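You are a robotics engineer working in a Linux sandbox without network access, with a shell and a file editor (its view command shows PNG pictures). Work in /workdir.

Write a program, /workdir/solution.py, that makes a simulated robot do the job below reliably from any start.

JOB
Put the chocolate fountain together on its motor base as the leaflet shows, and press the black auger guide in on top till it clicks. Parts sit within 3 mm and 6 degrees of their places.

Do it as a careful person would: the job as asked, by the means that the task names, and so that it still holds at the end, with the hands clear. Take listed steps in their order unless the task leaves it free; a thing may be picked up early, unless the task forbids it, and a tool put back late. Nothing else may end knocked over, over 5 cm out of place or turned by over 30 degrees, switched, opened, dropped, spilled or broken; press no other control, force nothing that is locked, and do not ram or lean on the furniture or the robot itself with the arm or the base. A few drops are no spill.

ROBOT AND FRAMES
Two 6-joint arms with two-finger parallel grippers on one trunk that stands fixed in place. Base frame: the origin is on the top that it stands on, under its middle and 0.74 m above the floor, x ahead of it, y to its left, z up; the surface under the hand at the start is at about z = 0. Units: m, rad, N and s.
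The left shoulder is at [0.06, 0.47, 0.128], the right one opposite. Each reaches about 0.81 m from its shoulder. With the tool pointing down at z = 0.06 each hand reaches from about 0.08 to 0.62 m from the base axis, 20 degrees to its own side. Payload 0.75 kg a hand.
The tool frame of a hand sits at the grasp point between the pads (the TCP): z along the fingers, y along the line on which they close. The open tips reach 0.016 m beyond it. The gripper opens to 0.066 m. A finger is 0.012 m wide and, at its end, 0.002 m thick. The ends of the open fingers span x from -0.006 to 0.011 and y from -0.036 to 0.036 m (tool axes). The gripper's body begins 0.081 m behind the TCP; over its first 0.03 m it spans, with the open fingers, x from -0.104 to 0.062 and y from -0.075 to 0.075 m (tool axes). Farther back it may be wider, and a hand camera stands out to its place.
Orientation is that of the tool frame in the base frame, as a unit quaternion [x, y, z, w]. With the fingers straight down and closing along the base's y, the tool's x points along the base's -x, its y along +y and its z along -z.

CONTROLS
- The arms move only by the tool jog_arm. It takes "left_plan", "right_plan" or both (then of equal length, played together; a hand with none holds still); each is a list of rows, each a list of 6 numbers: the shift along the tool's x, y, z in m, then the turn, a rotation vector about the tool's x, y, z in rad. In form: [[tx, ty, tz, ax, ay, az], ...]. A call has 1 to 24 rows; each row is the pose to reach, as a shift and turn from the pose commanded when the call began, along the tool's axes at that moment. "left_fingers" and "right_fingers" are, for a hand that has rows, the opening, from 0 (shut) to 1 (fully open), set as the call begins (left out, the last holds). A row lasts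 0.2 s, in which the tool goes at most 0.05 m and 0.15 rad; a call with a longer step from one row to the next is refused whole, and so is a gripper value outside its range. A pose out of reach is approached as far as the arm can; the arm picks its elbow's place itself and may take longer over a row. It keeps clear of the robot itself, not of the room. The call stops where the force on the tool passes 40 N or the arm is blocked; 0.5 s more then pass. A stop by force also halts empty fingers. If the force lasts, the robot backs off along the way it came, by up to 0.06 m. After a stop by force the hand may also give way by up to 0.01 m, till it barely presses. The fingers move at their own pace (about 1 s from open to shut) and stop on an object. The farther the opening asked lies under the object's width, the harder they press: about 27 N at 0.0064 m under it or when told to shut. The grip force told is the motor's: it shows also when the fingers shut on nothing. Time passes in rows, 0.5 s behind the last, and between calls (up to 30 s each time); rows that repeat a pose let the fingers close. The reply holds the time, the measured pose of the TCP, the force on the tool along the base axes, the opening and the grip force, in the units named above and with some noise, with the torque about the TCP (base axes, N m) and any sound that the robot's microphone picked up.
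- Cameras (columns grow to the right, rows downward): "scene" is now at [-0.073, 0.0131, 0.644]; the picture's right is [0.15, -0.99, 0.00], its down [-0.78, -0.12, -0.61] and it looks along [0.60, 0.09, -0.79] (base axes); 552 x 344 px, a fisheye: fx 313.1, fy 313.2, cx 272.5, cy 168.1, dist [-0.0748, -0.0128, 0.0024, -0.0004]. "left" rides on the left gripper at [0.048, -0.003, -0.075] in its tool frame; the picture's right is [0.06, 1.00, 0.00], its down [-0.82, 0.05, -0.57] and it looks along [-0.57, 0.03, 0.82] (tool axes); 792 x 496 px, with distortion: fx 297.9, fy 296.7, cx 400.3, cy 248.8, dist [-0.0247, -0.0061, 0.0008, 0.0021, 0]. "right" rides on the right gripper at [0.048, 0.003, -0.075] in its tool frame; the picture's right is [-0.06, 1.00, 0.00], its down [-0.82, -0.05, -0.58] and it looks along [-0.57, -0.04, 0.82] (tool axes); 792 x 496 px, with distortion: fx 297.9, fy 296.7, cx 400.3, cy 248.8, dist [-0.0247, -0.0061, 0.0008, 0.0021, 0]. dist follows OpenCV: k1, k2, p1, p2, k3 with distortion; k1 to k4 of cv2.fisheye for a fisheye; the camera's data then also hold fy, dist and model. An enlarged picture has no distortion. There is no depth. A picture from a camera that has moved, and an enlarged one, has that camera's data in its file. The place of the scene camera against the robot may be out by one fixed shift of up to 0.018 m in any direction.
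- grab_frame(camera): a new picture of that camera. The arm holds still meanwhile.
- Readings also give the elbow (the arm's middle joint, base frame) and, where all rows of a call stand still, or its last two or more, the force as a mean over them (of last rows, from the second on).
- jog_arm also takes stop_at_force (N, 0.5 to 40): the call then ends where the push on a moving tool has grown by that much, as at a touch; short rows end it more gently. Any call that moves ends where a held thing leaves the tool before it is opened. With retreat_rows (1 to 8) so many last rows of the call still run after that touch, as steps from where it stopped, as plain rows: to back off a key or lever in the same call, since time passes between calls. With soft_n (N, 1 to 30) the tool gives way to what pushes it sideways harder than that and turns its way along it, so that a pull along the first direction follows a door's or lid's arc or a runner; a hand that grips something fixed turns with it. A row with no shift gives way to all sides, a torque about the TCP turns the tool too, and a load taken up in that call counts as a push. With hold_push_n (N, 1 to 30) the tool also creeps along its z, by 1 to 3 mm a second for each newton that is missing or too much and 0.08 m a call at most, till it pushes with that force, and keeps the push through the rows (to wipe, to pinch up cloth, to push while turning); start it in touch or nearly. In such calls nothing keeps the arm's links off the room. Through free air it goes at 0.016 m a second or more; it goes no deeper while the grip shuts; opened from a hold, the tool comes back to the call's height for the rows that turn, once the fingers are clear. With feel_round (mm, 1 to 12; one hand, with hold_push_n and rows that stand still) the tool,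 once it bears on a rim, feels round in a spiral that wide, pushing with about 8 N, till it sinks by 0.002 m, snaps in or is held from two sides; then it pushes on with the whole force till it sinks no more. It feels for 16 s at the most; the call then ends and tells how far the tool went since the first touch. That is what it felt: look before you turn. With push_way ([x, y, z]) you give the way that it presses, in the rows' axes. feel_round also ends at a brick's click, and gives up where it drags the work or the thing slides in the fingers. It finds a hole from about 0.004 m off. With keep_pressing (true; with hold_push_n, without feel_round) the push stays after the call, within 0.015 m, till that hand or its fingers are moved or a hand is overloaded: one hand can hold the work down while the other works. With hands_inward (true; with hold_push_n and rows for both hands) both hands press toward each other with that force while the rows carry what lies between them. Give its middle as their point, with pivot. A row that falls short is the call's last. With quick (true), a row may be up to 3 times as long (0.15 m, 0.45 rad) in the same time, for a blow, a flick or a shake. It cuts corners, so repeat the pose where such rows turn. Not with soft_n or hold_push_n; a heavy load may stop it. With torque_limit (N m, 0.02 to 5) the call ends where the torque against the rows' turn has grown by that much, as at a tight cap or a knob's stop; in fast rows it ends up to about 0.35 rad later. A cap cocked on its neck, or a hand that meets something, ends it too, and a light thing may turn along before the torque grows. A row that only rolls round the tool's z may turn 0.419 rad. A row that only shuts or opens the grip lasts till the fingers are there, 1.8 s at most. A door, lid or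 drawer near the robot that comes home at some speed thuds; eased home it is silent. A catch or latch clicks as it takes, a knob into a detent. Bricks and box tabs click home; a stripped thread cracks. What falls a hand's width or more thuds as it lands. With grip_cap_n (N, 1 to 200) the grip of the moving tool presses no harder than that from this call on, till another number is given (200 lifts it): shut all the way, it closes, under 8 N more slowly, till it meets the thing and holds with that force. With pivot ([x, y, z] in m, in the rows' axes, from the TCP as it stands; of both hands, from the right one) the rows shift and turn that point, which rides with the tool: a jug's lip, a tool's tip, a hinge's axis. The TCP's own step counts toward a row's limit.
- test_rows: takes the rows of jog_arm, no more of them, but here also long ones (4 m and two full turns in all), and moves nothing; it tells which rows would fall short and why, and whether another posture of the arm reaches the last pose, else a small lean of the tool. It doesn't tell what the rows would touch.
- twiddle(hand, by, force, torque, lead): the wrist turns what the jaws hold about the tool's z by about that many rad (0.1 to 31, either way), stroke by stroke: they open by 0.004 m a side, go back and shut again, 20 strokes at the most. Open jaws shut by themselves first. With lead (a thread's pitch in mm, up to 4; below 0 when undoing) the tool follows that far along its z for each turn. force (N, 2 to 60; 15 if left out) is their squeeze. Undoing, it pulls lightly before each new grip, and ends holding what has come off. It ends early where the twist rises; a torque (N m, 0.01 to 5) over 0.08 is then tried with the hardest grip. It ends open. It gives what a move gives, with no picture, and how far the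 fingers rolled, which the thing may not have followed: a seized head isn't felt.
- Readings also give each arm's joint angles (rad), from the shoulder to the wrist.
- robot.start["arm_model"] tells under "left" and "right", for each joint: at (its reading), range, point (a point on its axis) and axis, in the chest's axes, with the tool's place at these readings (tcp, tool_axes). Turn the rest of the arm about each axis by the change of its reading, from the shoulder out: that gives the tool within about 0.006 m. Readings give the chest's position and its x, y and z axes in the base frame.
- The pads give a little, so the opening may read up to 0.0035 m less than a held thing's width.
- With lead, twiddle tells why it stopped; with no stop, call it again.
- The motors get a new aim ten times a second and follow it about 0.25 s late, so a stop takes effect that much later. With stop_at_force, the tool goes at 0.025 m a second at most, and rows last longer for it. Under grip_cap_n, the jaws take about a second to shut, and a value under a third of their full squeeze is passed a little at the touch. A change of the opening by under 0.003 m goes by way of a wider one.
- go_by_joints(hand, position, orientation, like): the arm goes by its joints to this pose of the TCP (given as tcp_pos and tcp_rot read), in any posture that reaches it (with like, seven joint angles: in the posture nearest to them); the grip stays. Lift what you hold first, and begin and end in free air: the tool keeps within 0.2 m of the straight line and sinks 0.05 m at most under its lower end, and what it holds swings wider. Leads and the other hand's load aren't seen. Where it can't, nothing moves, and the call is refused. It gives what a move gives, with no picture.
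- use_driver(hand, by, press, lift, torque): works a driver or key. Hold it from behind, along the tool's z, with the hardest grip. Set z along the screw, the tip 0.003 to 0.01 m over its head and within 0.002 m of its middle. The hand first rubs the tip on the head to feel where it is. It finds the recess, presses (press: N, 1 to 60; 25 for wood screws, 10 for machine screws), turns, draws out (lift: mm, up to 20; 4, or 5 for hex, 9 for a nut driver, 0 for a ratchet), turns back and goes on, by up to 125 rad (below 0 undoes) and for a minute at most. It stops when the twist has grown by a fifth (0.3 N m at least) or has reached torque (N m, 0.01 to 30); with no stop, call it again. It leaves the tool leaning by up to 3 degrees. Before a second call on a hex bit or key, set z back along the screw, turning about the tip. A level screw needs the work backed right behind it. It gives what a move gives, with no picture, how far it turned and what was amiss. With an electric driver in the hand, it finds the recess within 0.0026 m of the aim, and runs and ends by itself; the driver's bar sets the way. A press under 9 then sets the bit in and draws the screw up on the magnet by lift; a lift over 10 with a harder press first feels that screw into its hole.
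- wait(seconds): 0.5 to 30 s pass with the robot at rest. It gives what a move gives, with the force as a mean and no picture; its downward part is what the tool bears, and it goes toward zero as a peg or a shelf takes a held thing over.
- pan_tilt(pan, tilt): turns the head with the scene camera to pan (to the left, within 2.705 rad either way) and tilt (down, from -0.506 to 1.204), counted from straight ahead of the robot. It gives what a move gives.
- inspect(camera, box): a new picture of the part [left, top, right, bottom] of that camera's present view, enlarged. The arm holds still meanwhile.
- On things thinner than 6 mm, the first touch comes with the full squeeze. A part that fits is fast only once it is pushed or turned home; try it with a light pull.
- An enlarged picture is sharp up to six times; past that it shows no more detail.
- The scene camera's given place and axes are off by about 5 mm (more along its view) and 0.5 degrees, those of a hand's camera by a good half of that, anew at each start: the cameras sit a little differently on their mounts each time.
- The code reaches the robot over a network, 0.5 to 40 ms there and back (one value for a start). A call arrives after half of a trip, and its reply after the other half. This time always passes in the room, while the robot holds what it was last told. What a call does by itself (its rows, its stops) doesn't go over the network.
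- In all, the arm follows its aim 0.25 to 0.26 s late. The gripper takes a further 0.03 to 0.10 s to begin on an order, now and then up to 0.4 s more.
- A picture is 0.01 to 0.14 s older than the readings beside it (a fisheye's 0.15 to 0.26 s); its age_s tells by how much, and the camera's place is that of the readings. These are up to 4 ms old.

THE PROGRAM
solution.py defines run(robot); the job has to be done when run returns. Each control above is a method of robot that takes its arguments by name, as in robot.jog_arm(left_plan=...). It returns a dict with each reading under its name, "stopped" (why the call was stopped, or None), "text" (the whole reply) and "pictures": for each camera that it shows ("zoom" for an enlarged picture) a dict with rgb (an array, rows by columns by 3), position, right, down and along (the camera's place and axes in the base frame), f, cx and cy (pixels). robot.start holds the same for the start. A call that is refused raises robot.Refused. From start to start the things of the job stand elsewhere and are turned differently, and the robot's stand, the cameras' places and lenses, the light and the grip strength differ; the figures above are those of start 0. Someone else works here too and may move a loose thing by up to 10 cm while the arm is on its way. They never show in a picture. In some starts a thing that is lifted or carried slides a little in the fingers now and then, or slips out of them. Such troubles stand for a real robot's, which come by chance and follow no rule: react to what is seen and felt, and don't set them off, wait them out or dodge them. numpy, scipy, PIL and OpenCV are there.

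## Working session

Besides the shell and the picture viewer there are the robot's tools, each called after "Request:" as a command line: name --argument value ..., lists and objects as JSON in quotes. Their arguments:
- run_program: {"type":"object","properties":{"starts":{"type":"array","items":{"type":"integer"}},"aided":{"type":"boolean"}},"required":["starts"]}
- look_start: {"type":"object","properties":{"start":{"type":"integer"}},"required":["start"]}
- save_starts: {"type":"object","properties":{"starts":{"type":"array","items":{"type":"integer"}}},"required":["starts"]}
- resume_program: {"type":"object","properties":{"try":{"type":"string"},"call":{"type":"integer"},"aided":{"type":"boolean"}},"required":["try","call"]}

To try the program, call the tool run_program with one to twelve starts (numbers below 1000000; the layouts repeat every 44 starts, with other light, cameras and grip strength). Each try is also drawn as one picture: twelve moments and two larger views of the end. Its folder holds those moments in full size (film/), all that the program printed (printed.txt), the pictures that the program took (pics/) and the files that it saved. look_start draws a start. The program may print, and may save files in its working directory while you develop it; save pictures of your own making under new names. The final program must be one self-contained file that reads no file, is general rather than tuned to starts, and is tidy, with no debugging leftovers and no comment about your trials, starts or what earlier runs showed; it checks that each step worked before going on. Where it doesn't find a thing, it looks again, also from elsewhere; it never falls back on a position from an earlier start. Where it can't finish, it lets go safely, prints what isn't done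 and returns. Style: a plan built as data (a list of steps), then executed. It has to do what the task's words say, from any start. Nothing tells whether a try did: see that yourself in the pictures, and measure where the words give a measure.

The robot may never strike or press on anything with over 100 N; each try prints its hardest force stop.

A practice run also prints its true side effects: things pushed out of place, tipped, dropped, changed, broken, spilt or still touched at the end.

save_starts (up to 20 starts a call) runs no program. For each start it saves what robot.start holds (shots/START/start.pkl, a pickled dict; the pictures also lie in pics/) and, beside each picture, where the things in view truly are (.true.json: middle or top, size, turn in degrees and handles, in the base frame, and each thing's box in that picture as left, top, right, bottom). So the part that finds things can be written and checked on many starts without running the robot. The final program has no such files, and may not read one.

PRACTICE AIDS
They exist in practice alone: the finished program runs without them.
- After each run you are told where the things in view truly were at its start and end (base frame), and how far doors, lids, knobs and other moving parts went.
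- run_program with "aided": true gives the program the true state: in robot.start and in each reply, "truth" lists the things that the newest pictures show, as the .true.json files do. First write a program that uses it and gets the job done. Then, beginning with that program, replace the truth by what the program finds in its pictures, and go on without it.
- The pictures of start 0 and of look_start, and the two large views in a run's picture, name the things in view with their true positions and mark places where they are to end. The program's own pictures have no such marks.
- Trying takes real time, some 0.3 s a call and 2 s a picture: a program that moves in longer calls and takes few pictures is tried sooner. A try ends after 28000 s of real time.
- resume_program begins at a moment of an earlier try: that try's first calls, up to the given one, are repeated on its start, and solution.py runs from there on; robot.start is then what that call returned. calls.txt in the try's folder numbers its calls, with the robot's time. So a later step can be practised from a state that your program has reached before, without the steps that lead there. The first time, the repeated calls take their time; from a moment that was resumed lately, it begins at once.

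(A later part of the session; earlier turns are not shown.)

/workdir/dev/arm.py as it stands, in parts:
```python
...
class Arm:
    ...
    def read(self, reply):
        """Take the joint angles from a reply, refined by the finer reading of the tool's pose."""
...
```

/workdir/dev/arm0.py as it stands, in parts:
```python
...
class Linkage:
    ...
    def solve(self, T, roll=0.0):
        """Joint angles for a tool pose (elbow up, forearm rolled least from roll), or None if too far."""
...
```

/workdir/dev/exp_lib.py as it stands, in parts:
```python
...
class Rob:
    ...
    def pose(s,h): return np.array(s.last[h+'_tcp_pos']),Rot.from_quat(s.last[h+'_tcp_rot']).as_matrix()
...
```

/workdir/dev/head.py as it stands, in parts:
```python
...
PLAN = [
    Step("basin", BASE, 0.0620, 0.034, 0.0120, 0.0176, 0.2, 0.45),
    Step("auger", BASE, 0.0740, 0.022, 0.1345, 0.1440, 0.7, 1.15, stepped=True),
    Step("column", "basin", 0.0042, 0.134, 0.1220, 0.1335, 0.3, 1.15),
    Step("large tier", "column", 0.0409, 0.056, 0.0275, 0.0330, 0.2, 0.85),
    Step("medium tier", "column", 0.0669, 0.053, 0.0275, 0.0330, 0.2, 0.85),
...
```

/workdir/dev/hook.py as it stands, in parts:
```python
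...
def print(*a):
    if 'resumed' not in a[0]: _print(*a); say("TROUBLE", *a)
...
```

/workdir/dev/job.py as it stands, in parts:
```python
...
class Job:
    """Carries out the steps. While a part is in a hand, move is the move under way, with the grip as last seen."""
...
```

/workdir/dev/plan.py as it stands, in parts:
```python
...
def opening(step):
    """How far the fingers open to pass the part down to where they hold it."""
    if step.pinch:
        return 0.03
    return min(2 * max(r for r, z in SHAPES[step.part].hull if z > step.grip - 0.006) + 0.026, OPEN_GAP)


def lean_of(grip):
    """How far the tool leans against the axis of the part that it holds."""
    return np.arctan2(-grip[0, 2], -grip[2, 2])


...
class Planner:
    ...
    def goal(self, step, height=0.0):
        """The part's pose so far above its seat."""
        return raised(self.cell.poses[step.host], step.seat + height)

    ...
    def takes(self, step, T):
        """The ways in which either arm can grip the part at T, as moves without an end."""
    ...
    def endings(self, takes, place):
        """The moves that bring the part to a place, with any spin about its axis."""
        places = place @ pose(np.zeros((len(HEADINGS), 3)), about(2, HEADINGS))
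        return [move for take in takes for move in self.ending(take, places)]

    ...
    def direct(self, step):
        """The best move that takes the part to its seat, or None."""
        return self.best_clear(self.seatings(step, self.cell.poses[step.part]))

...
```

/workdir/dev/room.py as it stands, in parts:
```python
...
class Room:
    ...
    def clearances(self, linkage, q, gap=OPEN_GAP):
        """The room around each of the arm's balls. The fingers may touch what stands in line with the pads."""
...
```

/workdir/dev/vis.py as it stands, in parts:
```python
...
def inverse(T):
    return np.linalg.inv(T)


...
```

```bash
cd /workdir; grep -E '=====| move ' runs/052_start34/dbg.txt | cut -c1-210; cat dev/lib.py; cat dev/drop.py; cat > dev/st.py <<'E'
exec(open('/workdir/dev/lib.py').read())
import pickle,types
def load(f):
    st=pickle.load(open('/workdir/runs/'+f+'.pkl','rb')); job=Job(types.SimpleNamespace(start=st['start'])); job.cell.__dict__.update(st['cell'])
    for h,a in job.cell.arms.items(): a.linkage.shoulder=st['arms'][h].pop('shoulder'); a.__dict__.update(st['arms'][h])
    return job
def show(m): return 'None' if m is None else '%s %.2f start %s end %s lean %.0f'%(m.arm.side,m.cost,np.round(m.start,2),None if m.end is None else np.round(m.end,2),np.degrees(lean_of(m.grip)))
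E
```

```text
c24 ===== basin state_24 real 50s cpu 9s {'left': '[0 0 0 0 0 0]', 'right': '[0 0 0 0 0 0]'}
c29 move basin 0.45 left [-0.41 -0.06 2.10 0.00 0.82 -0.00] [-0.99 0.10 1.75 0.02 1.01 -0.06] [0 0 80] lean 16
c78 ===== auger state_78 real 162s cpu 16s {'left': '[1 2 12 48 -16 18]', 'right': '[14 5 6 -26 18 19]'}
c82 move auger 1.28 left [-0.17 -0.97 2.52 -0.84 1.63 1.60] [-0.80 -0.22 1.86 -0.54 0.81 0.75] [0 0 60] lean 48
c135 ===== column state_135 real 280s cpu 25s {'left': '[-1 4 5 50 -4 20]', 'right': '[17 4 6 -26 14 19]'}
c139 move column 0.02 left [-1.21 0.42 0.92 0.00 1.39 -0.00] [-0.99 0.09 1.00 0.01 1.63 -0.02] [0 0 134] lean 24
c219 ===== large tier state_219 real 472s cpu 40s {'left': '[-2 6 4 45 -6 19]', 'right': '[18 4 6 -27 13 20]'}
c223 move large tier 1.83 right [1.04 0.16 1.99 -0.76 1.20 2.04] [1.16 0.50 0.83 0.02 1.12 -0.03] [0 0 60] lean 40
c272 ===== medium tier state_272 real 594s cpu 47s {'left': '[-1 6 -3 38 -17 16]', 'right': '[3 0 9 -38 42 -2]'}
c276 move medium tier 1.18 right [0.91 0.35 1.71 -0.50 0.47 0.72] [1.07 0.55 0.75 0.35 1.24 -0.54] [0 0 60] lean 40
c363 ===== small tier state_363 real 858s cpu 60s {'left': '[-1 6 -2 38 -17 11]', 'right': '[4 -5 12 -56 48 14]'}
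c367 move small tier 0.20 left [-1.51 0.82 0.75 -0.00 1.29 0.00] [-0.98 0.09 1.30 -0.00 1.47 0.02] [0 0 60] lean 16
c414 ===== crown state_414 real 979s cpu 67s {'left': '[-2 12 -6 46 -5 17]', 'right': '[2 -5 3 -32 45 3]'}
c418 move crown 0.53 left [-1.35 -0.10 1.92 0.08 1.20 -0.59] [-0.96 0.21 1.11 -0.05 1.69 0.35] [0 0 134] lean 8
c462 ===== auger guide state_462 real 1090s cpu 74s {'left': '[-2 11 -4 48 -8 17]', 'right': '[2 -4 1 -33 46 5]'}
c466 move auger guide 0.12 left [-1.34 0.69 0.98 -0.00 1.48 -0.00] [-0.98 0.35 0.85 0.00 1.94 -0.42] [0 0 62] lean 0
import os
for _f in ('head','vis','shapes','link','arm','room','cell','plan','job','tools'):
    exec(open('/workdir/dev/%s.py'%_f).read())

# forced drops, to practise the recovery
_start = int(re.search(r'start(\d+)', os.getcwd())[1]); _drops = list(DROPS.get(_start, [])) if not RESUME else []
_go = Arm.go
def go(self, path, speed=1.0):
    job, who = DBG['job'], sys._getframe(1).f_code.co_name
    if job.move and job.move.arm is self and _drops and _drops[0][0] == job.move.step.part:
        _, phase, x = _drops[0]
        if who == ('travel' if phase == 'carry' else 'pick'):
            rows = self.paced(path, speed); k = len(rows) if phase == 'tilt' else max(1, int(len(rows) * x)); _go(self, list(rows[:k]), speed)
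            if phase == 'tilt':
                goals = [self.tool @ pose(PADS, about(1, a)) @ pose(-PADS) for a in np.linspace(0, x, 8)]; q = self.linkage.solve(np.array(goals))
                lo, hi = self.linkage.limits; ok = np.cumprod(((q > lo) & (q < hi)).all(1)).astype(bool); _go(self, list(q[ok]), 0.5)
            say('MOVED DROP', _drops.pop(0), fm(apply(self.tool, PADS), d=0), 'tilt %.0f' % np.degrees(tilt_of(self.tool @ job.move.grip)))
            self.jog(np.zeros((3, 6)), min(1, (self.gap + 0.025) / OPEN_GAP)); self.jog(np.zeros((2, 6)), 0.0); self.least_gap = np.inf
            raise Trouble('dropped')
    return _go(self, path, speed) if who == 'gauge' else _named[who](self, path, speed) if who in _named else _go(self, path, speed)
_named = {}
for _n in ('travel', 'pick', 'bring', 'land', 'approach', 'rise', 'put_back'):
    exec(f"def {_n}_(s, p, v): return _go(s, p, v)\n_named['{_n}'] = {_n}_")
Arm.go = go
_find = Cell.find
def find(self, name, camera, view, starts):
    _find(self, name, camera, view, starts)
    if name in ('crown', 'auger guide', 'column') and len(starts) == 1:
        keep = dict(self.poses); rivals = [f for f in _cands(self, view, name, starts) if name not in keep or np.linalg.norm(f.pose[:2, 3] - keep[name][:2, 3]) > 0.05]
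        if rivals: say('RIVAL', name, '%.2f' % rivals[0].score); self.confirm(name, camera, upright(rivals[0].pose), 0.008); self.poses = keep
Cell.find = find
```

```bash
cd /workdir; cat > dev/t24.py <<'E'
exec(open('/workdir/dev/st.py').read())
job=load('052_start34/state_363'); cell,pl=job.cell,job.planner; step=PLAN[5]
print('scene at',cell.scene[:3,3], 'small at',cell.poses['small tier'][:3,3])
for xy in ((0.087,-0.148),(-0.008,-0.125)):
    T=cell.poses['small tier']=pose([*xy,0])
    print(xy,'direct',show(pl.direct(step)))
    for m in sorted(pl.takes(step,T),key=lambda m:m.cost)[:40]:
        e=pl.endings([m],pl.goal(step)); tool=T@inverse(m.grip); q=m.arm.linkage.solve(tool)
        room=cell.room(m.arm,[step.part]); c=room.clearances(m.arm.linkage,q,opening(step))
        print('  ',show(m),'total',e and round(e[0].cost,2),'knee %.2f'%(q[2]-m.arm.linkage.bend),'room %.0f ball %d'%(c.min()*1e3,c.argmin()))
E
python3 dev/t24.py; sed -n '/===== small/,/===== crown/p' runs/052_start34/dbg.txt | cut -c1-140 | head -28
```

```text
scene at [-0.0788 -0.0001  0.6366] small at [ 0.0954 -0.1413 -0.    ]
(0.087, -0.148) direct left 0.26 start [-1.49  0.72  0.96 -0.14  1.06  0.34] end [-0.91  0.    1.44 -0.15  1.31  0.37] lean 24
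   left 0.09 start [-1.49  0.72  0.96 -0.14  1.06  0.34] end None lean 24 total 0.26 knee 0.87 room 24 ball 10
   right 0.12 start [ 1.52 -0.05  2.09 -0.    1.11  0.52] end None lean 0 total [] knee 1.99 room 22 ball 4
   right 0.18 start [1.5  0.04 1.98 0.03 1.26 0.22] end None lean -8 total [] knee 1.88 room 23 ball 4
   left 0.20 start [-1.5   0.88  0.64 -0.08  1.35  0.29] end None lean 16 total 0.32 knee 0.62 room 24 ball 10
   left 0.21 start [-1.47  0.63  1.17 -0.23  0.82  0.43] end None lean 32 total 0.4 knee 1.06 room 25 ball 10
   right 0.21 start [ 1.57 -0.13  2.18 -0.09  0.98  0.62] end None lean 8 total [] knee 2.08 room 18 ball 4
   right 0.40 start [1.48 0.13 1.89 0.06 1.4  0.2 ] end None lean -16 total [] knee 1.78 room 25 ball 4
   left 0.45 start [-1.45  0.57  1.34 -0.38  0.59  0.58] end None lean 40 total 0.6 knee 1.21 room 25 ball 10
   right 0.50 start [ 1.58 -0.22  2.29 -0.12  0.81  0.39] end None lean 16 total [] knee 2.20 room 11 ball 4
   right 0.75 start [1.47 0.22 1.79 0.08 1.54 0.18] end None lean -24 total [] knee 1.68 room 26 ball 4
   right 0.93 start [ 1.25 -0.07  2.16  0.48  1.1  -1.81] end None lean 24 total [] knee 2.06 room 22 ball 3
   right 1.21 start [1.45 0.32 1.7  0.1  1.67 0.17] end None lean -32 total [] knee 1.58 room 27 ball 4
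   right 1.24 start [ 1.17 -0.04  2.18  0.62  1.14 -1.97] end None lean 32 total [] knee 2.07 room 23 ball 3
   left 1.26 start [-1.37  0.59  1.37 -0.87  0.66  1.25] end None lean 48 total 1.89 knee 1.23 room 27 ball 7
   right 1.58 start [ 1.12  0.1   2.07  0.65  1.34 -2.25] end None lean 40 total 1.85 knee 1.94 room 27 ball 0
   left 1.76 start [-1.41  0.84  0.76 -0.34  1.29 -2.19] end None lean -24 total 2.13 knee 0.70 room 27 ball 0
   right 1.80 start [1.44 0.41 1.62 0.12 1.8  0.17] end None lean -40 total 3.25 knee 1.48 room 27 ball 0
   left 1.85 start [-1.47  0.88  0.63 -0.15  1.39 -2.55] end None lean -16 total 2.23 knee 0.61 room 27 ball 4
   right 1.87 start [ 1.12  0.26  1.93  0.63  1.56 -2.44] end None lean 48 total 2.17 knee 1.78 room 27 ball 0
   left 2.09 start [-1.35  0.91  0.67 -0.53  1.38 -1.87] end None lean -32 total 2.57 knee 0.61 room 27 ball 7
   right 2.61 start [1.43 0.5  1.54 0.14 1.93 0.16] end None lean -48 total 3.87 knee 1.39 room 18 ball 15
   left 3.01 start [-1.31  0.86  0.81 -0.69  1.29 -1.74] end None lean -40 total 3.52 knee 0.71 room 11 ball 16
   left 3.88 start [-1.44  0.52  1.51 -0.72  0.39 -2.22] end None lean -48 total 4.44 knee 1.36 room 19 ball 22
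(-0.008, -0.125) direct None
c363 ===== small tier state_363 real 858s cpu 60s {'left': '[-1 6 -2 38 -17 11]', 'right': '[4 -5 12 -56 48 14]'}
c364 #123 follow_tower Stack score 0.73 n598 moved [0.1 0.7 -0.2 4.5 -1.4]
c366 #124 train_on_tower Stack score 0.56 n692 moved [-5.9 -13.3 -15.8 -26.0 25.0]
c367 #125 train_on_tower Stack score 0.61 n519 moved [0.9 3.7 -0.6 4.3 -6.4]
c367 move small tier 0.20 left [-1.51 0.82 0.75 -0.00 1.29 0.00] [-0.98 0.09 1.30 -0.00 1.47 0.02] [0 0 60] lean 16
c368   left travel miss [6.0 0.4 21.9 -34.9 -3.0] F [-0.5 15.1 -2.2] gap [66.0]
c369   aim_at gauge moved [0.2 -0.5 -1.7] F [-0.5 15.1 -2.2] [0.4 -7.2 2.0] dt 0.8
c371   gauge 3 [4.8 16.0 5.5 2.2 2.5 6.0] q [-1.52 0.85 0.75 -0.03 1.30 -0.02] lead [-0.7 -24.9 -9.2 1.4 -1.9 -4.4]
c373 #126 look_before_grip small tier score 0.76 n315 moved [-3.1 -4.9 5.2 -14.7 12.8]
c374   left bring miss [1.0 0.9 -2.8 3.8 0.8] F [-0.4 -13.2 0.0] gap [66.0]
c376 #127 look_before_grip small tier score 0.67 n402 moved [0.1 0.2 0.1 0.7 -0.4]
c377   left approach miss [-1.0 -1.0 3.2 -2.0 1.8] F [0.0 -2.3 1.7] gap [66.0]
c379 #128 look_before_grip small tier score 0.65 n378 moved [-0.3 -0.0 0.1 0.0 -0.2]
c380   left land miss [-0.7 0.7 -1.7 -4.0 -2.0] F [0.3 -1.9 2.3] gap [66.0]
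c382 #129 look_before_grip small tier score 0.68 n386 moved [-0.0 -0.1 0.0 0.1 0.6]
c383   fingers left 0.000 gap [46.0]
c384   left pick miss [0.6 -1.1 7.2 -8.1 2.4] F [-0.5 12.8 -4.2] gap [46.0]
c386 #130 check_grip small tier score 0.71 n354 moved [1.5 0.5 0.3 -2.8 -2.3]
c386   pads at [-0.6 -0.9 28.5] up 1.000
c387   left travel miss [-0.4 -2.9 -12.2 22.6 12.2] F [4.5 -7.1 4.9] gap [46.0]
c388   aim_at gauge moved [-0.1 0.8 0.1] F [4.5 -7.1 4.9] [5.5 -6.7 4.5] dt 0.7
c390   gauge 3 [3.5 10.0 5.5 1.9 1.0 3.6] q [-0.97 0.05 1.31 -0.06 1.48 0.01] lead [0.5 -14.1 -15.6 -1.1 3.8 -1.8]
c392 #131 check_grip small tier score 0.72 n351 moved [0.7 -0.5 -0.3 -1.7 -0.1]
c392   pads at [-1.1 -0.2 28.8] up 0.999
c396 #133 sight small tier score 0.69 n677 moved [-1.2 -0.6 1.6 -6.2 3.9] sd [0.7 0.6 0.5] SEAT [0.0 3.7 98.0 -36.2 -22.0] ERR [0.6 0.3 0.3]
c397   left bring miss [-1.3 -1.1 -1.8 -2.5 0.9] F [1.4 -0.7 2.3] gap [46.0]
c398   left bring miss [0.5 -0.4 1.0 -0.1 -1.4] F [5.6 -5.9 3.1] gap [46.0]
c402 #135 sight small tier score 0.69 n801 moved [0.2 0.0 0.1 -1.9 -4.4] sd [0.4 0.4 0.4] SEAT [-0.5 0.4 41.1 -2.4 -1.8] ERR [-0.5 0.4 -0.5]
```

View /workdir/runs/052_start34/film.png

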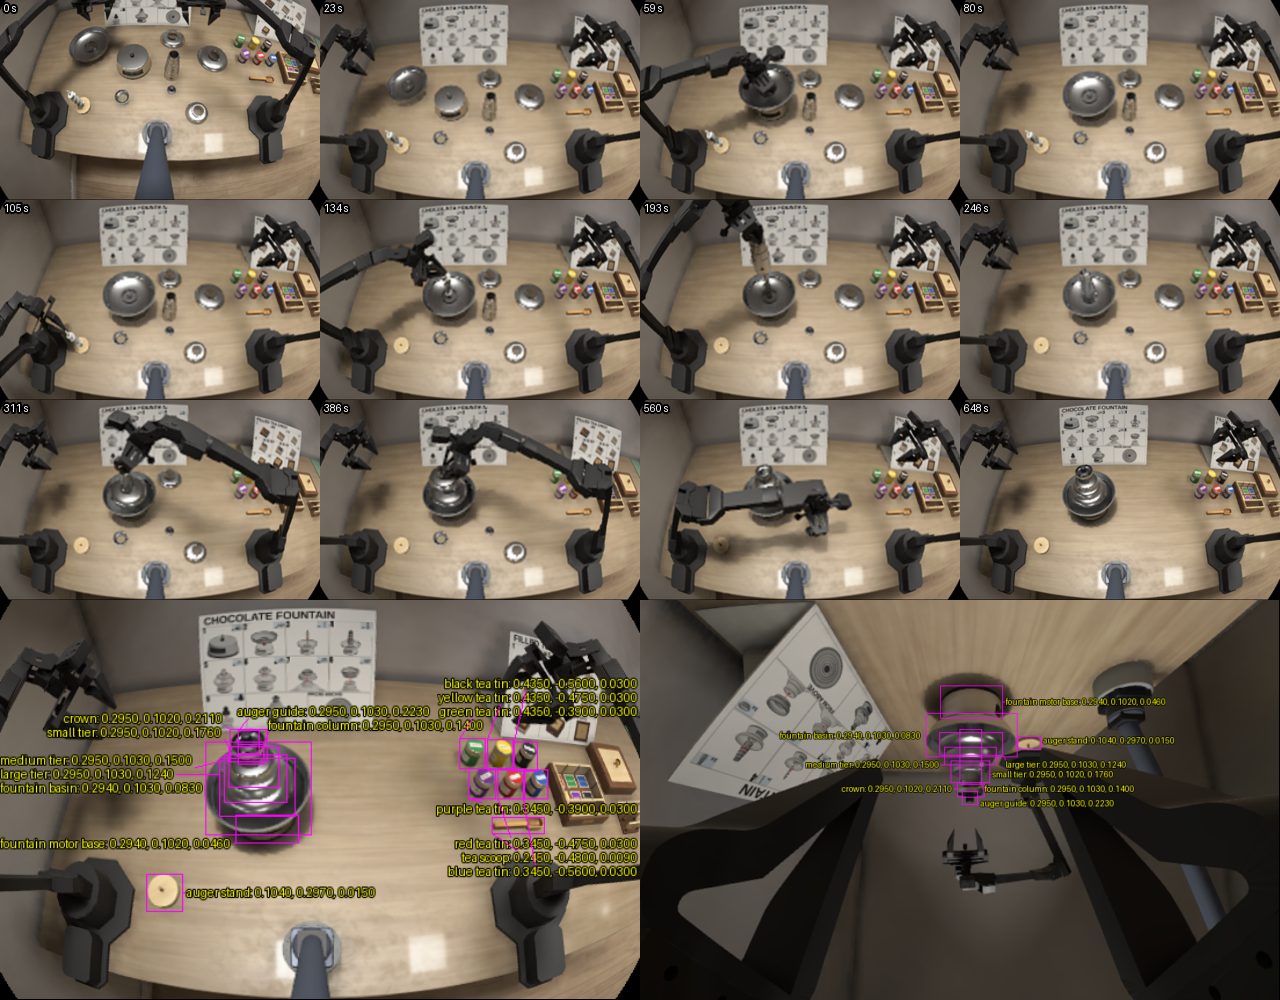

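```bash
cd /workdir; ls; ls dev; ls runs | tail -20; cat dev/t24.py; cat dev/st.py; cat build.sh 2>/dev/null || cat dev/build.sh
```

```text
__pycache__
build.sh
dev
exp.py
last.sh
mont.py
pics
rng.py
runs
shots
solution.py
start0
sum.py
v
allposes.pkl
arm.py
arm0.py
bundle.py
cell.py
data.py
drop.py
e1.py
e2.py
e3.py
e4.py
ed.py
exp_lib.py
f3.py
feas.py
feas2.py
fits8.pkl
fuse.py
fuse2.py
head.py
hook.py
job.py
lib.py
link.py
meas0.py
meas1.py
old5
old6
old7
old8
old9
plan.py
poses.pkl
room.py
shapes.py
st.py
t1.py
t2.py
t24.py
t3.py
t4.py
t5.py
t6.py
t7.py
t8.py
tools.py
tune.py
vis.py
vis_old.py
x_gbj.py
x_k.py
x_rep.py
050_start112
050_start132
050_start139
050_start144
050_start146
050_start150
050_start156
051_start30
051_start31
051_start32
051_start33
051_start34
051_start35
051_start36
051_start37
051_start38
051_start39
051_start40
051_start41
052_start34
exec(open('/workdir/dev/st.py').read())
job=load('052_start34/state_363'); cell,pl=job.cell,job.planner; step=PLAN[5]
print('scene at',cell.scene[:3,3], 'small at',cell.poses['small tier'][:3,3])
for xy in ((0.087,-0.148),(-0.008,-0.125)):
    T=cell.poses['small tier']=pose([*xy,0])
    print(xy,'direct',show(pl.direct(step)))
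    for m in sorted(pl.takes(step,T),key=lambda m:m.cost)[:40]:
        e=pl.endings([m],pl.goal(step)); tool=T@inverse(m.grip); q=m.arm.linkage.solve(tool)
        room=cell.room(m.arm,[step.part]); c=room.clearances(m.arm.linkage,q,opening(step))
        print('  ',show(m),'total',e and round(e[0].cost,2),'knee %.2f'%(q[2]-m.arm.linkage.bend),'room %.0f ball %d'%(c.min()*1e3,c.argmin()))
exec(open('/workdir/dev/lib.py').read())
import pickle,types
def load(f):
    st=pickle.load(open('/workdir/runs/'+f+'.pkl','rb')); job=Job(types.SimpleNamespace(start=st['start'])); job.cell.__dict__.update(st['cell'])
    for h,a in job.cell.arms.items(): a.linkage.shoulder=st['arms'][h].pop('shoulder'); a.__dict__.update(st['arms'][h])
    return job
def show(m): return 'None' if m is None else '%s %.2f start %s end %s lean %.0f'%(m.arm.side,m.cost,np.round(m.start,2),None if m.end is None else np.round(m.end,2),np.degrees(lean_of(m.grip)))
#!/bin/bash
# ./build.sh final | ./build.sh ['RESUME="..."; STOP="..."']
cd /workdir/dev; cat head.py vis.py shapes.py link.py arm.py room.py cell.py plan.py job.py > ../solution.py
if [ "$1" != final ]; then echo -e "\nRESUME = STOP = None; KEEP = True; MOST = 9\n$1" >> ../solution.py; cat hook.py >> ../solution.py; [ -n "$2" ] && cat $2 >> ../solution.py; fi; python3 -m py_compile ../solution.py
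```

```bash
cd /workdir; wc -l dev/*.py | tail -40; cat dev/old9/solution_051.py | sed -n 1,520p
```

```text
    28 dev/drop.py
    31 dev/e1.py
    26 dev/e2.py
    83 dev/e3.py
    67 dev/e4.py
     4 dev/ed.py
    35 dev/exp_lib.py
     3 dev/f3.py
    28 dev/feas.py
    25 dev/feas2.py
    42 dev/fuse.py
    27 dev/fuse2.py
    42 dev/head.py
   133 dev/hook.py
   426 dev/job.py
     3 dev/lib.py
    86 dev/link.py
    35 dev/meas0.py
    18 dev/meas1.py
   162 dev/plan.py
   114 dev/room.py
    48 dev/shapes.py
     7 dev/st.py
    36 dev/t1.py
    12 dev/t2.py
    10 dev/t24.py
    10 dev/t3.py
    23 dev/t4.py
    16 dev/t5.py
    13 dev/t6.py
     6 dev/t7.py
    15 dev/t8.py
    17 dev/tools.py
    26 dev/tune.py
   465 dev/vis.py
   230 dev/vis_old.py
    41 dev/x_gbj.py
    24 dev/x_k.py
    20 dev/x_rep.py
  3070 total
"""Puts the chocolate fountain together on its motor base and clicks the auger guide in.

PLAN lists the steps in the leaflet's order. Each part is found by fitting its outline to the edges in the cameras'
pictures, gripped under the eye of the hand's camera, lined up over the tower with all three cameras and lowered with a
light push. With the hands clear it is then checked in its seat. A step that goes wrong is begun anew, with empty hands
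and a new look at the table.
"""

import contextlib
import itertools
import re
from collections import namedtuple

import cv2
import numpy as np
from scipy.spatial import ConvexHull
from scipy.spatial.transform import Rotation

# ---------------------------------------------------------------- the plan

BASE = "motor base"
STAND = "auger stand"

# host, seat: the part from which this one's place is reckoned, and its height above that.
# entry: how far above its seat it is lined up before it goes on.
# grip, top: the height at which it is held, and that at which this hold ends.
# lean, most_lean: how far the hand should and may lean with it.
# stepped: whether it has a shoulder just below its hold, which the corners of leaning fingers have to stay above.
# click: whether it is pressed in till it clicks. pinch: whether it is held by its rim instead, to be turned over.
Step = namedtuple("Step", "part host seat entry grip top lean most_lean stepped click pinch", defaults=[False] * 3)
PLAN = [
    Step("basin", BASE, 0.0620, 0.034, 0.0120, 0.0176, 0.2, 0.45),
    Step("auger", BASE, 0.0740, 0.022, 0.1345, 0.1440, 0.7, 1.15, stepped=True),
    Step("column", "basin", 0.0042, 0.134, 0.1220, 0.1335, 0.3, 1.15),
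    Step("large tier", "column", 0.0409, 0.056, 0.0275, 0.0330, 0.2, 0.85),
    Step("medium tier", "column", 0.0669, 0.053, 0.0275, 0.0330, 0.2, 0.85),
    Step("small tier", "column", 0.0929, 0.042, 0.0275, 0.0330, 0.2, 0.85),
    Step("crown", "column", 0.1340, 0.018, 0.0155, 0.0210, 0.2, 0.85),
    Step("auger guide", "column", 0.1404, 0.014, 0.0220, 0.0320, 0.1, 0.60, click=True),
]


# ---------------------------------------------------------------- geometry

UP = np.array([0.0, 0.0, 1.0])


def unit(v):
    return v / np.maximum(np.linalg.norm(v, axis=-1, keepdims=True), 1e-12)


def turn(rotvec):
    return Rotation.from_rotvec(rotvec).as_matrix()


def turn_between(a, b):
    """Rotation vector of the shortest turn from direction a to direction b."""
    cross = np.cross(a, b)
    return unit(cross) * np.arctan2(np.linalg.norm(cross), a @ b)


def about(axis, angle):
    """Rotation matrices about the x, y or z axis (0, 1, 2), one for each angle."""
    R = np.zeros(np.shape(angle) + (3, 3))
    i, j = (axis + 1) % 3, (axis + 2) % 3
    R[..., axis, axis] = 1
    R[..., i, i] = R[..., j, j] = np.cos(angle)
    R[..., j, i], R[..., i, j] = np.sin(angle), -np.sin(angle)
    return R


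def rotation_vector(R):
    return Rotation.from_matrix(R).as_rotvec()


def pose(position, rotation=np.eye(3)):
    out = np.zeros(np.shape(position)[:-1] + (4, 4))
    out[..., :3, 3], out[..., :3, :3], out[..., 3, 3] = position, rotation, 1
    return out


def inverse(T):
    return np.linalg.inv(T)


def apply(T, points):
    return np.asarray(points) @ T[:3, :3].T + T[:3, 3]


def grid(x, y, z, step):
    """Shifts that fill a box of these half sizes."""
    ticks = [np.arange(-(half // step), half // step + 0.5) * step for half in (x, y, z)]
    return np.stack(np.meshgrid(*ticks), -1).reshape(-1, 3)


def nudged(T, step):
    """T shifted by step[:3] and turned about its origin by step[3:], in the outer frame's axes."""
    return pose(T[:3, 3] + step[:3], turn(step[3:]) @ T[:3, :3])


def difference(T, goal):
    """The step that nudges T onto the goal."""
    return np.r_[goal[:3, 3] - T[:3, 3], rotation_vector(goal[:3, :3] @ T[:3, :3].T)]


def circle(count):
    """So many level unit vectors, all round."""
    return about(2, np.arange(count) * 2 * np.pi / count)[:, :, 0]


def raised(T, height):
    return pose(UP * height) @ T


def along(T, height):
    """The point at this height on T's axis."""
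    return T[:3, 3] + T[:3, 2] * height


def standing(T):
    return T[2, 2] > 0.9


def tilt_of(T):
    return np.arctan2(np.hypot(*T[:2, 2]), T[2, 2])


def lying(T):
    return abs(T[2, 2]) < 0.9


def way_to(T, goal):
    """The step that brings T's origin and z axis onto those of the goal."""
    return np.r_[goal[:3, 3] - T[:3, 3], turn_between(T[:3, 2], goal[:3, 2])]


# ---------------------------------------------------------------- shapes


class Shape:
    """A body of revolution, given in mm: its section, its sharp circles and its outlined walls.

    falls: the tilts at which it can come to rest when it has fallen over.
    rights: the tilts at which it can be let go on the table to end up standing.
    brim: the radius, height and slant (rad) of a wall by which it can be pinched when it is upside down."""

    spins = (0.0,)

    def __init__(self, section, circles, walls=(), falls=(), rights=(), brim=None):
        self.section = self.corners = np.array(section, float) / 1000
        self.circles = np.array(circles, float).reshape(-1, 2) / 1000
        self.walls = np.array(walls, float).reshape(-1, 4) / 1000
        self.falls, self.rights = falls, rights
        self.brim = brim and (brim[0] / 1000, brim[1] / 1000, brim[2])
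        self.radius, self.height = self.section.max(axis=0)
        self.hull = [(r, z) for r, z in self.section if (self.section >= (r, z)).all(axis=1).sum() == 1]

    def span(self, T):
        """The heights of the shape's lowest and highest point at the pose T."""
        middle, half = T[2, 3] + self.corners[:, 1] * T[2, 2], self.corners[:, 0] * np.hypot(*T[:2, 2])
        return (middle - half).min(), (middle + half).max()

    def resting(self, turns):
        """For each of the turns, the pose in which the shape touches the table with its middle above the origin."""
        return np.array([raised(T, -self.span(T)[0]) for T in pose(-turns[:, :, 2] * self.height / 2, turns)])

    def cover(self, T):
        """Upright cylinders (x, y, radius, top) that cover the shape at the pose T."""
        if standing(T):
            return [(*T[:2, 3], radius, T[2, 3] + top) for radius, top in self.hull]
        return [(*along(T, z)[:2], self.radius, self.span(T)[1]) for z in np.linspace(0, self.height, 8)]

    def edges(self, eye, spacing):
        """Points and tangents of the lines that may show from eye, in the shape's frame."""
        points, tangents = [], []
        for r, z in self.circles:
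            a = np.linspace(0, 2 * np.pi, int(np.clip(2 * np.pi * r / spacing, 16, 160)), endpoint=False)
            points.append(np.c_[r * np.cos(a), r * np.sin(a), np.full_like(a, z)])
            tangents.append(np.c_[-np.sin(a), np.cos(a), 0 * a])
        bearing, away = np.arctan2(eye[1], eye[0]), max(np.hypot(eye[0], eye[1]), 1e-6)
        for r0, z0, r1, z1 in self.walls:
            cosine = (r0 + (r1 - r0) * (eye[2] - z0) / (z1 - z0)) / away
            if abs(cosine) < 1:
                count = int(np.clip(abs(z1 - z0) / spacing, 2, 40))
                t = (np.arange(count)[:, None] + 0.5) / count
                for a in bearing + np.arccos(cosine) * np.array([-1, 1]):
                    low, high = (np.array([r * np.cos(a), r * np.sin(a), z]) for r, z in ((r0, z0), (r1, z1)))
                    points.append(low + t * (high - low))
                    tangents.append(np.tile(unit(high - low), (count, 1)))
        return np.vstack(points), np.vstack(tangents)

    def hides(self, points, eye):
        """Which of the points, in the shape's frame, lie behind its surface as seen from eye."""
        ray = unit(eye - points)
        x, y, z = (points + 0.0012 * ray).T[:, :, None]
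        dx, dy, dz = ray.T[:, :, None]
        (r0, z0), (r1, z1) = self.section[:-1].T, self.section[1:].T
        z1 = np.where(abs(z1 - z0) < 1e-6, z0 + 1e-6, z1)
        slope = (r1 - r0) / (z1 - z0)
        r, dr = r0 + slope * (z - z0), slope * dz
        a, b, c = dx * dx + dy * dy - dr * dr, x * dx + y * dy - r * dr, x * x + y * y - r * r
        disc = b * b - a * c
        hidden = np.zeros(len(points), bool)
        for sign in (-1, 1):
            t = (-b + sign * np.sqrt(np.maximum(disc, 0))) / np.where(abs(a) < 1e-12, 1e-12, a)
            share = (z + t * dz - z0) / (z1 - z0)
            hidden |= ((disc > 0) & (t > 0) & (share >= 0) & (share <= 1)).any(axis=1)
        return hidden


class Screw(Shape):
    """A shaft with a right-handed flight, given in mm by its radius, ends, pitch and thickness."""

    spins = tuple(np.arange(16) * np.pi / 8)

    def __init__(self, section, circles, walls, flight):
        super().__init__(section, circles, walls, falls=[np.pi / 2])
        self.radius, self.low, self.high, self.pitch, self.thickness = np.array(flight) / 1000
        self.corners = np.vstack([self.section, (self.radius, self.low), (self.radius, self.high)])
        self.hull = [(self.radius, self.high), (0.005, self.height)]

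    def edges(self, eye, spacing):
        rise = self.pitch / (2 * np.pi)
        a = np.arange(0, (self.high - self.low) / rise, np.clip(spacing / self.radius, 0.08, 0.4))
        rim = np.c_[self.radius * np.cos(a), self.radius * np.sin(a), self.low + rise * a]
        course = unit(np.c_[-rim[:, 1], rim[:, 0], np.full_like(a, rise)])
        points, tangents = super().edges(eye, spacing)
        half = UP * self.thickness / 2
        return np.vstack([points, rim + half, rim - half]), np.vstack([tangents, course, course])

    def hides(self, points, eye):
        ray = unit(eye - points)
        level = np.maximum((ray[:, :2] ** 2).sum(1), 1e-6)
        middle = -(points[:, :2] * ray[:, :2]).sum(1) / level
        half = np.sqrt(np.maximum(middle ** 2 + (self.radius ** 2 - (points[:, :2] ** 2).sum(1)) / level, 0))
        t = np.linspace(np.maximum(middle - half, 0), np.maximum(middle + half, 0), 12, axis=1)
        x, y, z = np.moveaxis(points[:, None] + t[..., None] * ray[:, None], 2, 0)
        sheet = np.floor((z - self.low) / self.pitch - np.unwrap(np.arctan2(y, x)) / (2 * np.pi))
        crossed = (np.diff(sheet) != 0) & (z[:, 1:] > self.low) & (z[:, :-1] < self.high)
        return crossed.any(axis=1) | super().hides(points, eye)


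class Stack:
    """Several shapes, each at its pose in one frame, taken as one body."""

    def __init__(self, members):
        self.members = members
        self.height = max(T[2, 3] + shape.height for shape, T in members)
        self.radius = max(shape.radius for shape, _ in members)

    def edges(self, eye, spacing):
        found = [(T, *shape.edges(apply(inverse(T), eye), spacing)) for shape, T in self.members]
        return np.vstack([apply(T, p) for T, p, _ in found]), np.vstack([t @ T[:3, :3].T for T, _, t in found])

    def hides(self, points, eye):
        return hidden_by(self.members, points, eye)


class Fingertips:
    """The outline of the open fingers' ends as the hand's own camera sees it, in the tool frame."""

    height = 0.0
    lines = np.array([[(-1.3, 33, 15), (-10, 35, -14)], [(-2.2, 33, 15.1), (8.3, 33, 15.1)],
                      [(8.2, 35, 15), (15.7, 43, -14)]]) / 1000

    def edges(self, eye, spacing):
        lines = np.vstack([self.lines, self.lines * (1, -1, 1)])
        ways = lines[:, 1:] - lines[:, :1]
        points = lines[:, :1] + np.linspace(0.12, 0.88, 12)[:, None] * ways
        return points.reshape(-1, 3), np.repeat(unit(ways[:, 0]), 12, axis=0)

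    def hides(self, points, eye):
        return np.zeros(len(points), bool)


class Balls:
    """A body made of balls (x, y, z, radius) that may stand in a camera's way."""

    def __init__(self, balls):
        self.balls = balls

    def hides(self, points, eye):
        centres, radii = self.balls[..., None, :, :3] - eye, self.balls[..., None, :, 3]
        depth = (unit(points - eye)[:, None] * centres).sum(-1)
        distance = np.linalg.norm(centres, axis=-1)
        in_front = (depth > 0) & (depth < np.linalg.norm(points - eye, axis=1)[:, None])
        return (in_front & (distance ** 2 - depth ** 2 < radii ** 2) & (distance > 2 * radii)).any(axis=-1)


def hidden_by(bodies, points, eye):
    """Which points are hidden from eye by any of the (shape, pose) pairs."""
    hidden = np.zeros(len(points), bool)
    for shape, T in bodies:
        back = inverse(T)
        hidden[~hidden] = shape.hides(apply(back, points[~hidden]), apply(back, eye))
    return hidden


# ---------------------------------------------------------------- pictures

# An outline with fewer points than this in view may lie on edges by chance, and counts for less.
FEWEST = 30


def camera_pose(picture):
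    axes = Rotation.from_matrix(np.array([picture[k] for k in ("right", "down", "along")]).T)
    return pose(picture["position"], axes.as_matrix())


def joined(pictures, f):
    """One picture of focal length f made of enlarged pictures from one camera."""
    corners = [(np.array([(0, 0), p["rgb"].shape[1::-1]]) - (p["cx"], p["cy"])) * f / p["f"] for p in pictures]
    low, high = np.vstack(corners).min(0), np.vstack(corners).max(0)
    size = tuple(int(n) for n in high - low)
    total, weight = np.zeros(size[::-1] + (3,), np.float32), np.full(size[::-1], 1e-6, np.float32)
    for picture, (corner, _) in zip(pictures, corners):
        rgb, scale = picture["rgb"].astype(np.float32), f / picture["f"]
        warp = np.c_[np.eye(2) * scale, corner - low]
        fade = np.outer(np.hanning(rgb.shape[0]), np.hanning(rgb.shape[1])).astype(np.float32) + 1e-3
        share = cv2.warpAffine(fade, warp, size)
        total += cv2.warpAffine(cv2.GaussianBlur(rgb, (0, 0), 0.4 / scale), warp, size) * share[..., None]
        weight += share
    return dict(pictures[0], rgb=total / weight[..., None], f=f, cx=-low[0], cy=-low[1])


class View:
    """An enlarged picture with its camera's pose and its edges."""

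    def __init__(self, picture, camera):
        self.rgb = rgb = picture["rgb"]
        self.f, self.cx, self.cy = picture["f"], picture["cx"], picture["cy"]
        self.camera = camera
        self.anchor, self.doubt = camera[:3, 3], np.zeros((6, 6))
        self.height, self.width = rgb.shape[:2]
        tone = cv2.GaussianBlur(np.log(rgb.astype(np.float32) + 30), (0, 0), 0.8)
        gx, gy = (cv2.Sobel(tone, cv2.CV_32F, *order, scale=0.125) for order in ((1, 0), (0, 1)))
        self.tensor = np.dstack([(gx * gx).mean(2), (gy * gy).mean(2), (gx * gy).mean(2)])
        self.noise = max(2.5 * float(np.sqrt(np.median(self.tensor[rgb.any(axis=2), :2].sum(1)))), 0.006)
        self.fields = {}

    def project(self, points):
        local = (points - self.camera[:3, 3]) @ self.camera[:3, :3]
        return local[..., :2] / np.maximum(local[..., 2:], 1e-3) * self.f + (self.cx, self.cy)

    def inside(self, pixels, margin):
        return ((pixels >= margin) & (pixels <= (self.width - 1 - margin, self.height - 1 - margin))).all(-1)

    def pixel_size(self, point):
        return max((point - self.camera[:3, 3]) @ self.camera[:3, 2], 0.02) / self.f

    def strength(self, gradient):
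        return gradient ** 2 / (gradient ** 2 + self.noise ** 2)

    def field(self, blur):
        """The thinned edges as doubled-angle vectors, spread over blur pixels."""
        blur = round(float(blur) * 2) / 2
        if 0 not in self.fields:
            xx, yy, xy = np.moveaxis(self.tensor, 2, 0)
            size = np.sqrt(np.hypot(xx - yy, 2 * xy))
            angle = np.arctan2(2 * xy, xx - yy)
            u, v = np.meshgrid(np.arange(self.width, dtype=np.float32), np.arange(self.height, dtype=np.float32))
            du, dv = np.cos(angle / 2), np.sin(angle / 2)
            ridge = ((size >= cv2.remap(size, u + du, v + dv, cv2.INTER_LINEAR))
                     & (size > cv2.remap(size, u - du, v - dv, cv2.INTER_LINEAR)))
            self.fields[0] = np.dstack([np.cos(angle), np.sin(angle)]) * (ridge * self.strength(size))[..., None]
        if blur not in self.fields:
            spread = cv2.GaussianBlur(self.fields[0], (0, 0), blur) * np.float32(2.5 * blur)
            self.fields[blur] = spread / np.maximum(1, np.linalg.norm(spread, axis=2, keepdims=True))
        return self.fields[blur]

    def forget(self, edges):
        """Leave those edges out of later searches that are in the field of an earlier view from the same place."""
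        self.fields = {0: self.fields[0] * ((self.fields[0] * edges).sum(axis=2, keepdims=True) < 0.15)}

    def crossings(self, pixels, normals, reach):
        """Along each normal: the offsets of edges that run the same way, and their strengths."""
        steps = np.arange(-np.ceil(reach) - 1, np.ceil(reach) + 1.1, 0.5)
        at = (pixels[:, None] + steps[:, None] * normals[:, None]).astype(np.float32)
        xx, yy, xy = np.moveaxis(cv2.remap(self.tensor, at[..., 0], at[..., 1], cv2.INTER_CUBIC), 2, 0)
        nx, ny = normals.T[:, :, None]
        square = np.maximum(xx * nx * nx + yy * ny * ny + 2 * xy * nx * ny, 0)
        size, agree = np.sqrt(square), np.clip(square / np.maximum(xx + yy, 1e-12), 0, 1)
        before, here, after = size[:, :-2], size[:, 1:-1], size[:, 2:]
        shift = 0.25 * (after - before) / np.maximum(2 * here - before - after, 1e-9)
        peak = (here > before) & (here >= after)
        return steps[1:-1] + shift * peak, peak * self.strength(here) * agree[:, 1:-1] ** 6


def outline(view, shape, T, others=(), spacing=5, margin=3):
    """World points and picture normals of the shape's edges that show, so many pixels within the view."""
    eye = view.camera[:3, 3]
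    own_eye = apply(inverse(T), eye)
    points, tangents = shape.edges(own_eye, spacing * view.pixel_size(along(T, shape.height / 2)))
    keep = ~shape.hides(points, own_eye)
    points, tangents = apply(T, points[keep]), tangents[keep] @ T[:3, :3].T
    keep = view.inside(view.project(points), margin) & ~hidden_by(others, points, eye)
    points, tangents = points[keep], tangents[keep]
    course = unit(view.project(points + 1e-4 * tangents) - view.project(points))
    return points, np.c_[-course[:, 1], course[:, 0]]


def match(view, points, normals, shifts, blur):
    """Mean agreement of the picture's edges with an outline, for each shift of it."""
    field = view.field(max(1.0, blur))
    doubled = np.c_[normals[:, 0] ** 2 - normals[:, 1] ** 2, 2 * normals[:, 0] * normals[:, 1]].astype(np.float32)
    own = ((points - view.camera[:3, 3]) @ view.camera[:3, :3]).astype(np.float32)
    moves = (shifts @ view.camera[:3, :3]).astype(np.float32)
    scores = []
    for block in np.array_split(moves, len(moves) // 4000 + 1):
        x, y, z = (block[:, k, None] + own[:, k] for k in range(3))
        z = np.float32(view.f) / np.maximum(z, np.float32(0.01))
        found = cv2.remap(field, x * z + np.float32(view.cx), y * z + np.float32(view.cy), cv2.INTER_LINEAR)
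        scores.append(found.reshape(len(block), -1) @ doubled.ravel())
    return np.concatenate(scores) / max(len(points), FEWEST)


# score: the share of the outline that lies on edges, from 0 to 1. spread: the pose's covariance. count: points used.
Fit = namedtuple("Fit", "pose score spread count")
SURE, PLAIN, SEEN, FAINT = 0.54, 0.5, 0.42, 0.33
FREE = (0.01, 0.01, 0.01, 0.06, 0.06, 0.2)


def refine(views, shape, T, sigma, others=(), reach=0.002, prior=None):
    """Fit the shape's pose to the edges of the views. sigma: how far it may lie from the prior pose."""
    prior = T if prior is None else prior
    stiffness = np.diag(1 / np.asarray(sigma, float) ** 2)
    normal, score, count = stiffness, 0.0, 0
    for width in (1.0, 0.45, 0.2):
        sets = []
        for view in views:
            points, normals = outline(view, shape, T, others)
            if len(points) < 6:
                continue
            pixels = view.project(points)
            arms = points - T[:3, 3]
            ways = [np.broadcast_to(e, arms.shape) for e in np.eye(3)] + [np.cross(e, arms) for e in np.eye(3)]
            slopes = np.array([((view.project(points + 1e-5 * w) - pixels) * normals).sum(1) for w in ways]).T * 1e5
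            span = max(width * reach / view.pixel_size(points.mean(0)), 2.0)
            sets.append((slopes, span, *view.crossings(pixels, normals, 1.3 * span)))
        if not sets:
            return Fit(T, 0.0, np.linalg.inv(stiffness), 0)
        off, step = difference(T, prior), np.zeros(6)
        for tight in (0.55, 0.55, 0.45, 0.45, 0.35, 0.35):
            normal, pull, score, count = stiffness.copy(), stiffness @ off, 0.0, 0
            for slopes, span, offsets, strengths in sets:
                scale = max(tight * span, 0.8)
                miss = offsets - (slopes @ step)[:, None]
                belief = strengths * np.exp(-0.5 * (miss / scale) ** 2)
                total = belief.sum(1) + 1e-9
                weight = total / (total + 0.3) / (3 * scale) ** 2
                normal += slopes.T @ (slopes * weight[:, None])
                pull += slopes.T @ (weight * (belief * offsets).sum(1) / total)
                score += (strengths * np.exp(-0.5 * (miss / 1.2) ** 2)).max(1).sum()
                count += len(slopes)
            step = np.linalg.solve(normal, pull)
        T = nudged(T, step)
    return Fit(T, score / max(count, FEWEST), np.linalg.inv(normal), count)


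def peaks(views, shape, T, shifts, step, others, margin=3):
    """The two shifts of T at which the shape's outline agrees best with the views, as (score, pose)."""
    scores = np.zeros(len(shifts))
    for view in views:
        size = view.pixel_size(along(T, shape.height / 2))
        points, normals = outline(view, shape, T, others, max(7, step / size), margin)
        if len(points) >= 6:
            some = np.linspace(0, len(points) - 1, min(len(points), 130)).astype(int)
            scores += match(view, points[some], normals[some], shifts, 0.55 * step / size)
    found = []
    for _ in range(2):
        best = scores.argmax()
        found.append((scores[best], pose(T[:3, 3] + shifts[best], T[:3, :3])))
        scores[np.linalg.norm(shifts - shifts[best], axis=1) < 2.5 * step] = -1
    return found


def best_fit(views, shape, candidates, sigma, others, reach, count):
    """Refine the most promising (score, pose) candidates and keep the best of them."""
    starts = [T for _, T in sorted(candidates, key=lambda candidate: -candidate[0])[:count]]
    fits = [refine(views, shape, T, sigma, others, reach) for T in starts]
    best = int(np.argmax([fit.score for fit in fits]))
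    return refine(views, shape, fits[best].pose, sigma, others, 0.001, starts[best])


def seek(views, shape, starts, half, sigma, others=()):
    """The best fit of the shape within a box of these half sizes around any of the starting poses."""
    step = max(max(half) / 9, 0.0007)
    shifts = grid(*half, step)
    candidates = [peak for T in starts for peak in peaks(views, shape, T, shifts, step, others)]
    return best_fit(views, shape, candidates, sigma, others, step + 0.001, 2 + len(starts) // 3)


def blend(views, shape, T, prior, sigma, others):
    """Fit the shape near T in each view alone, and weigh the fits by how sure each of them and its camera is."""
    normal = np.diag(1 / np.square(sigma))
    pull, score, count = normal @ difference(T, prior), 0.0, 0
    for view in views:
        fit = refine([view], shape, T, FREE, others, 0.004)
        if fit.score > FAINT and fit.count >= 50:
            lever = np.eye(6)
            lever[:3, 3:] = np.cross(T[:3, 3] - view.anchor, np.eye(3))
            depth = np.r_[T[:3, 3] - view.camera[:3, 3], 0, 0, 0] * 0.012
            weight = np.linalg.inv(4 * (fit.spread + lever @ view.doubt @ lever.T) + np.outer(depth, depth)
                                   + np.diag(np.repeat([0.0003, 0.003], 3) ** 2))
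            normal, pull = normal + weight, pull + weight @ difference(T, fit.pose)
            score, count = max(score, fit.score), count + fit.count
    return Fit(nudged(T, np.linalg.solve(normal, pull)), score, np.linalg.inv(normal), count)


# ---------------------------------------------------------------- the parts


def tier_shape(rim, bore, brim):
    """A dome with a collar on top."""
    collar = bore + 3.1
    dome = [(collar + (rim - collar) * s, z) for s, z in ((1, 0.5), (0.85, 7), (0.62, 14), (0.35, 18.5), (0, 20))]
    return Shape([(rim, 0)] + dome + [(collar, 33), (bore, 33), (bore, 16.7), (rim - 2, 0), (rim, 0)],
                 [(bore, 33), (collar, 33), (bore, 16.7), (collar, 20), (rim, 0.1)],
                 falls=[np.pi], rights=[0.8, 0.95, 1.1], brim=brim)
```

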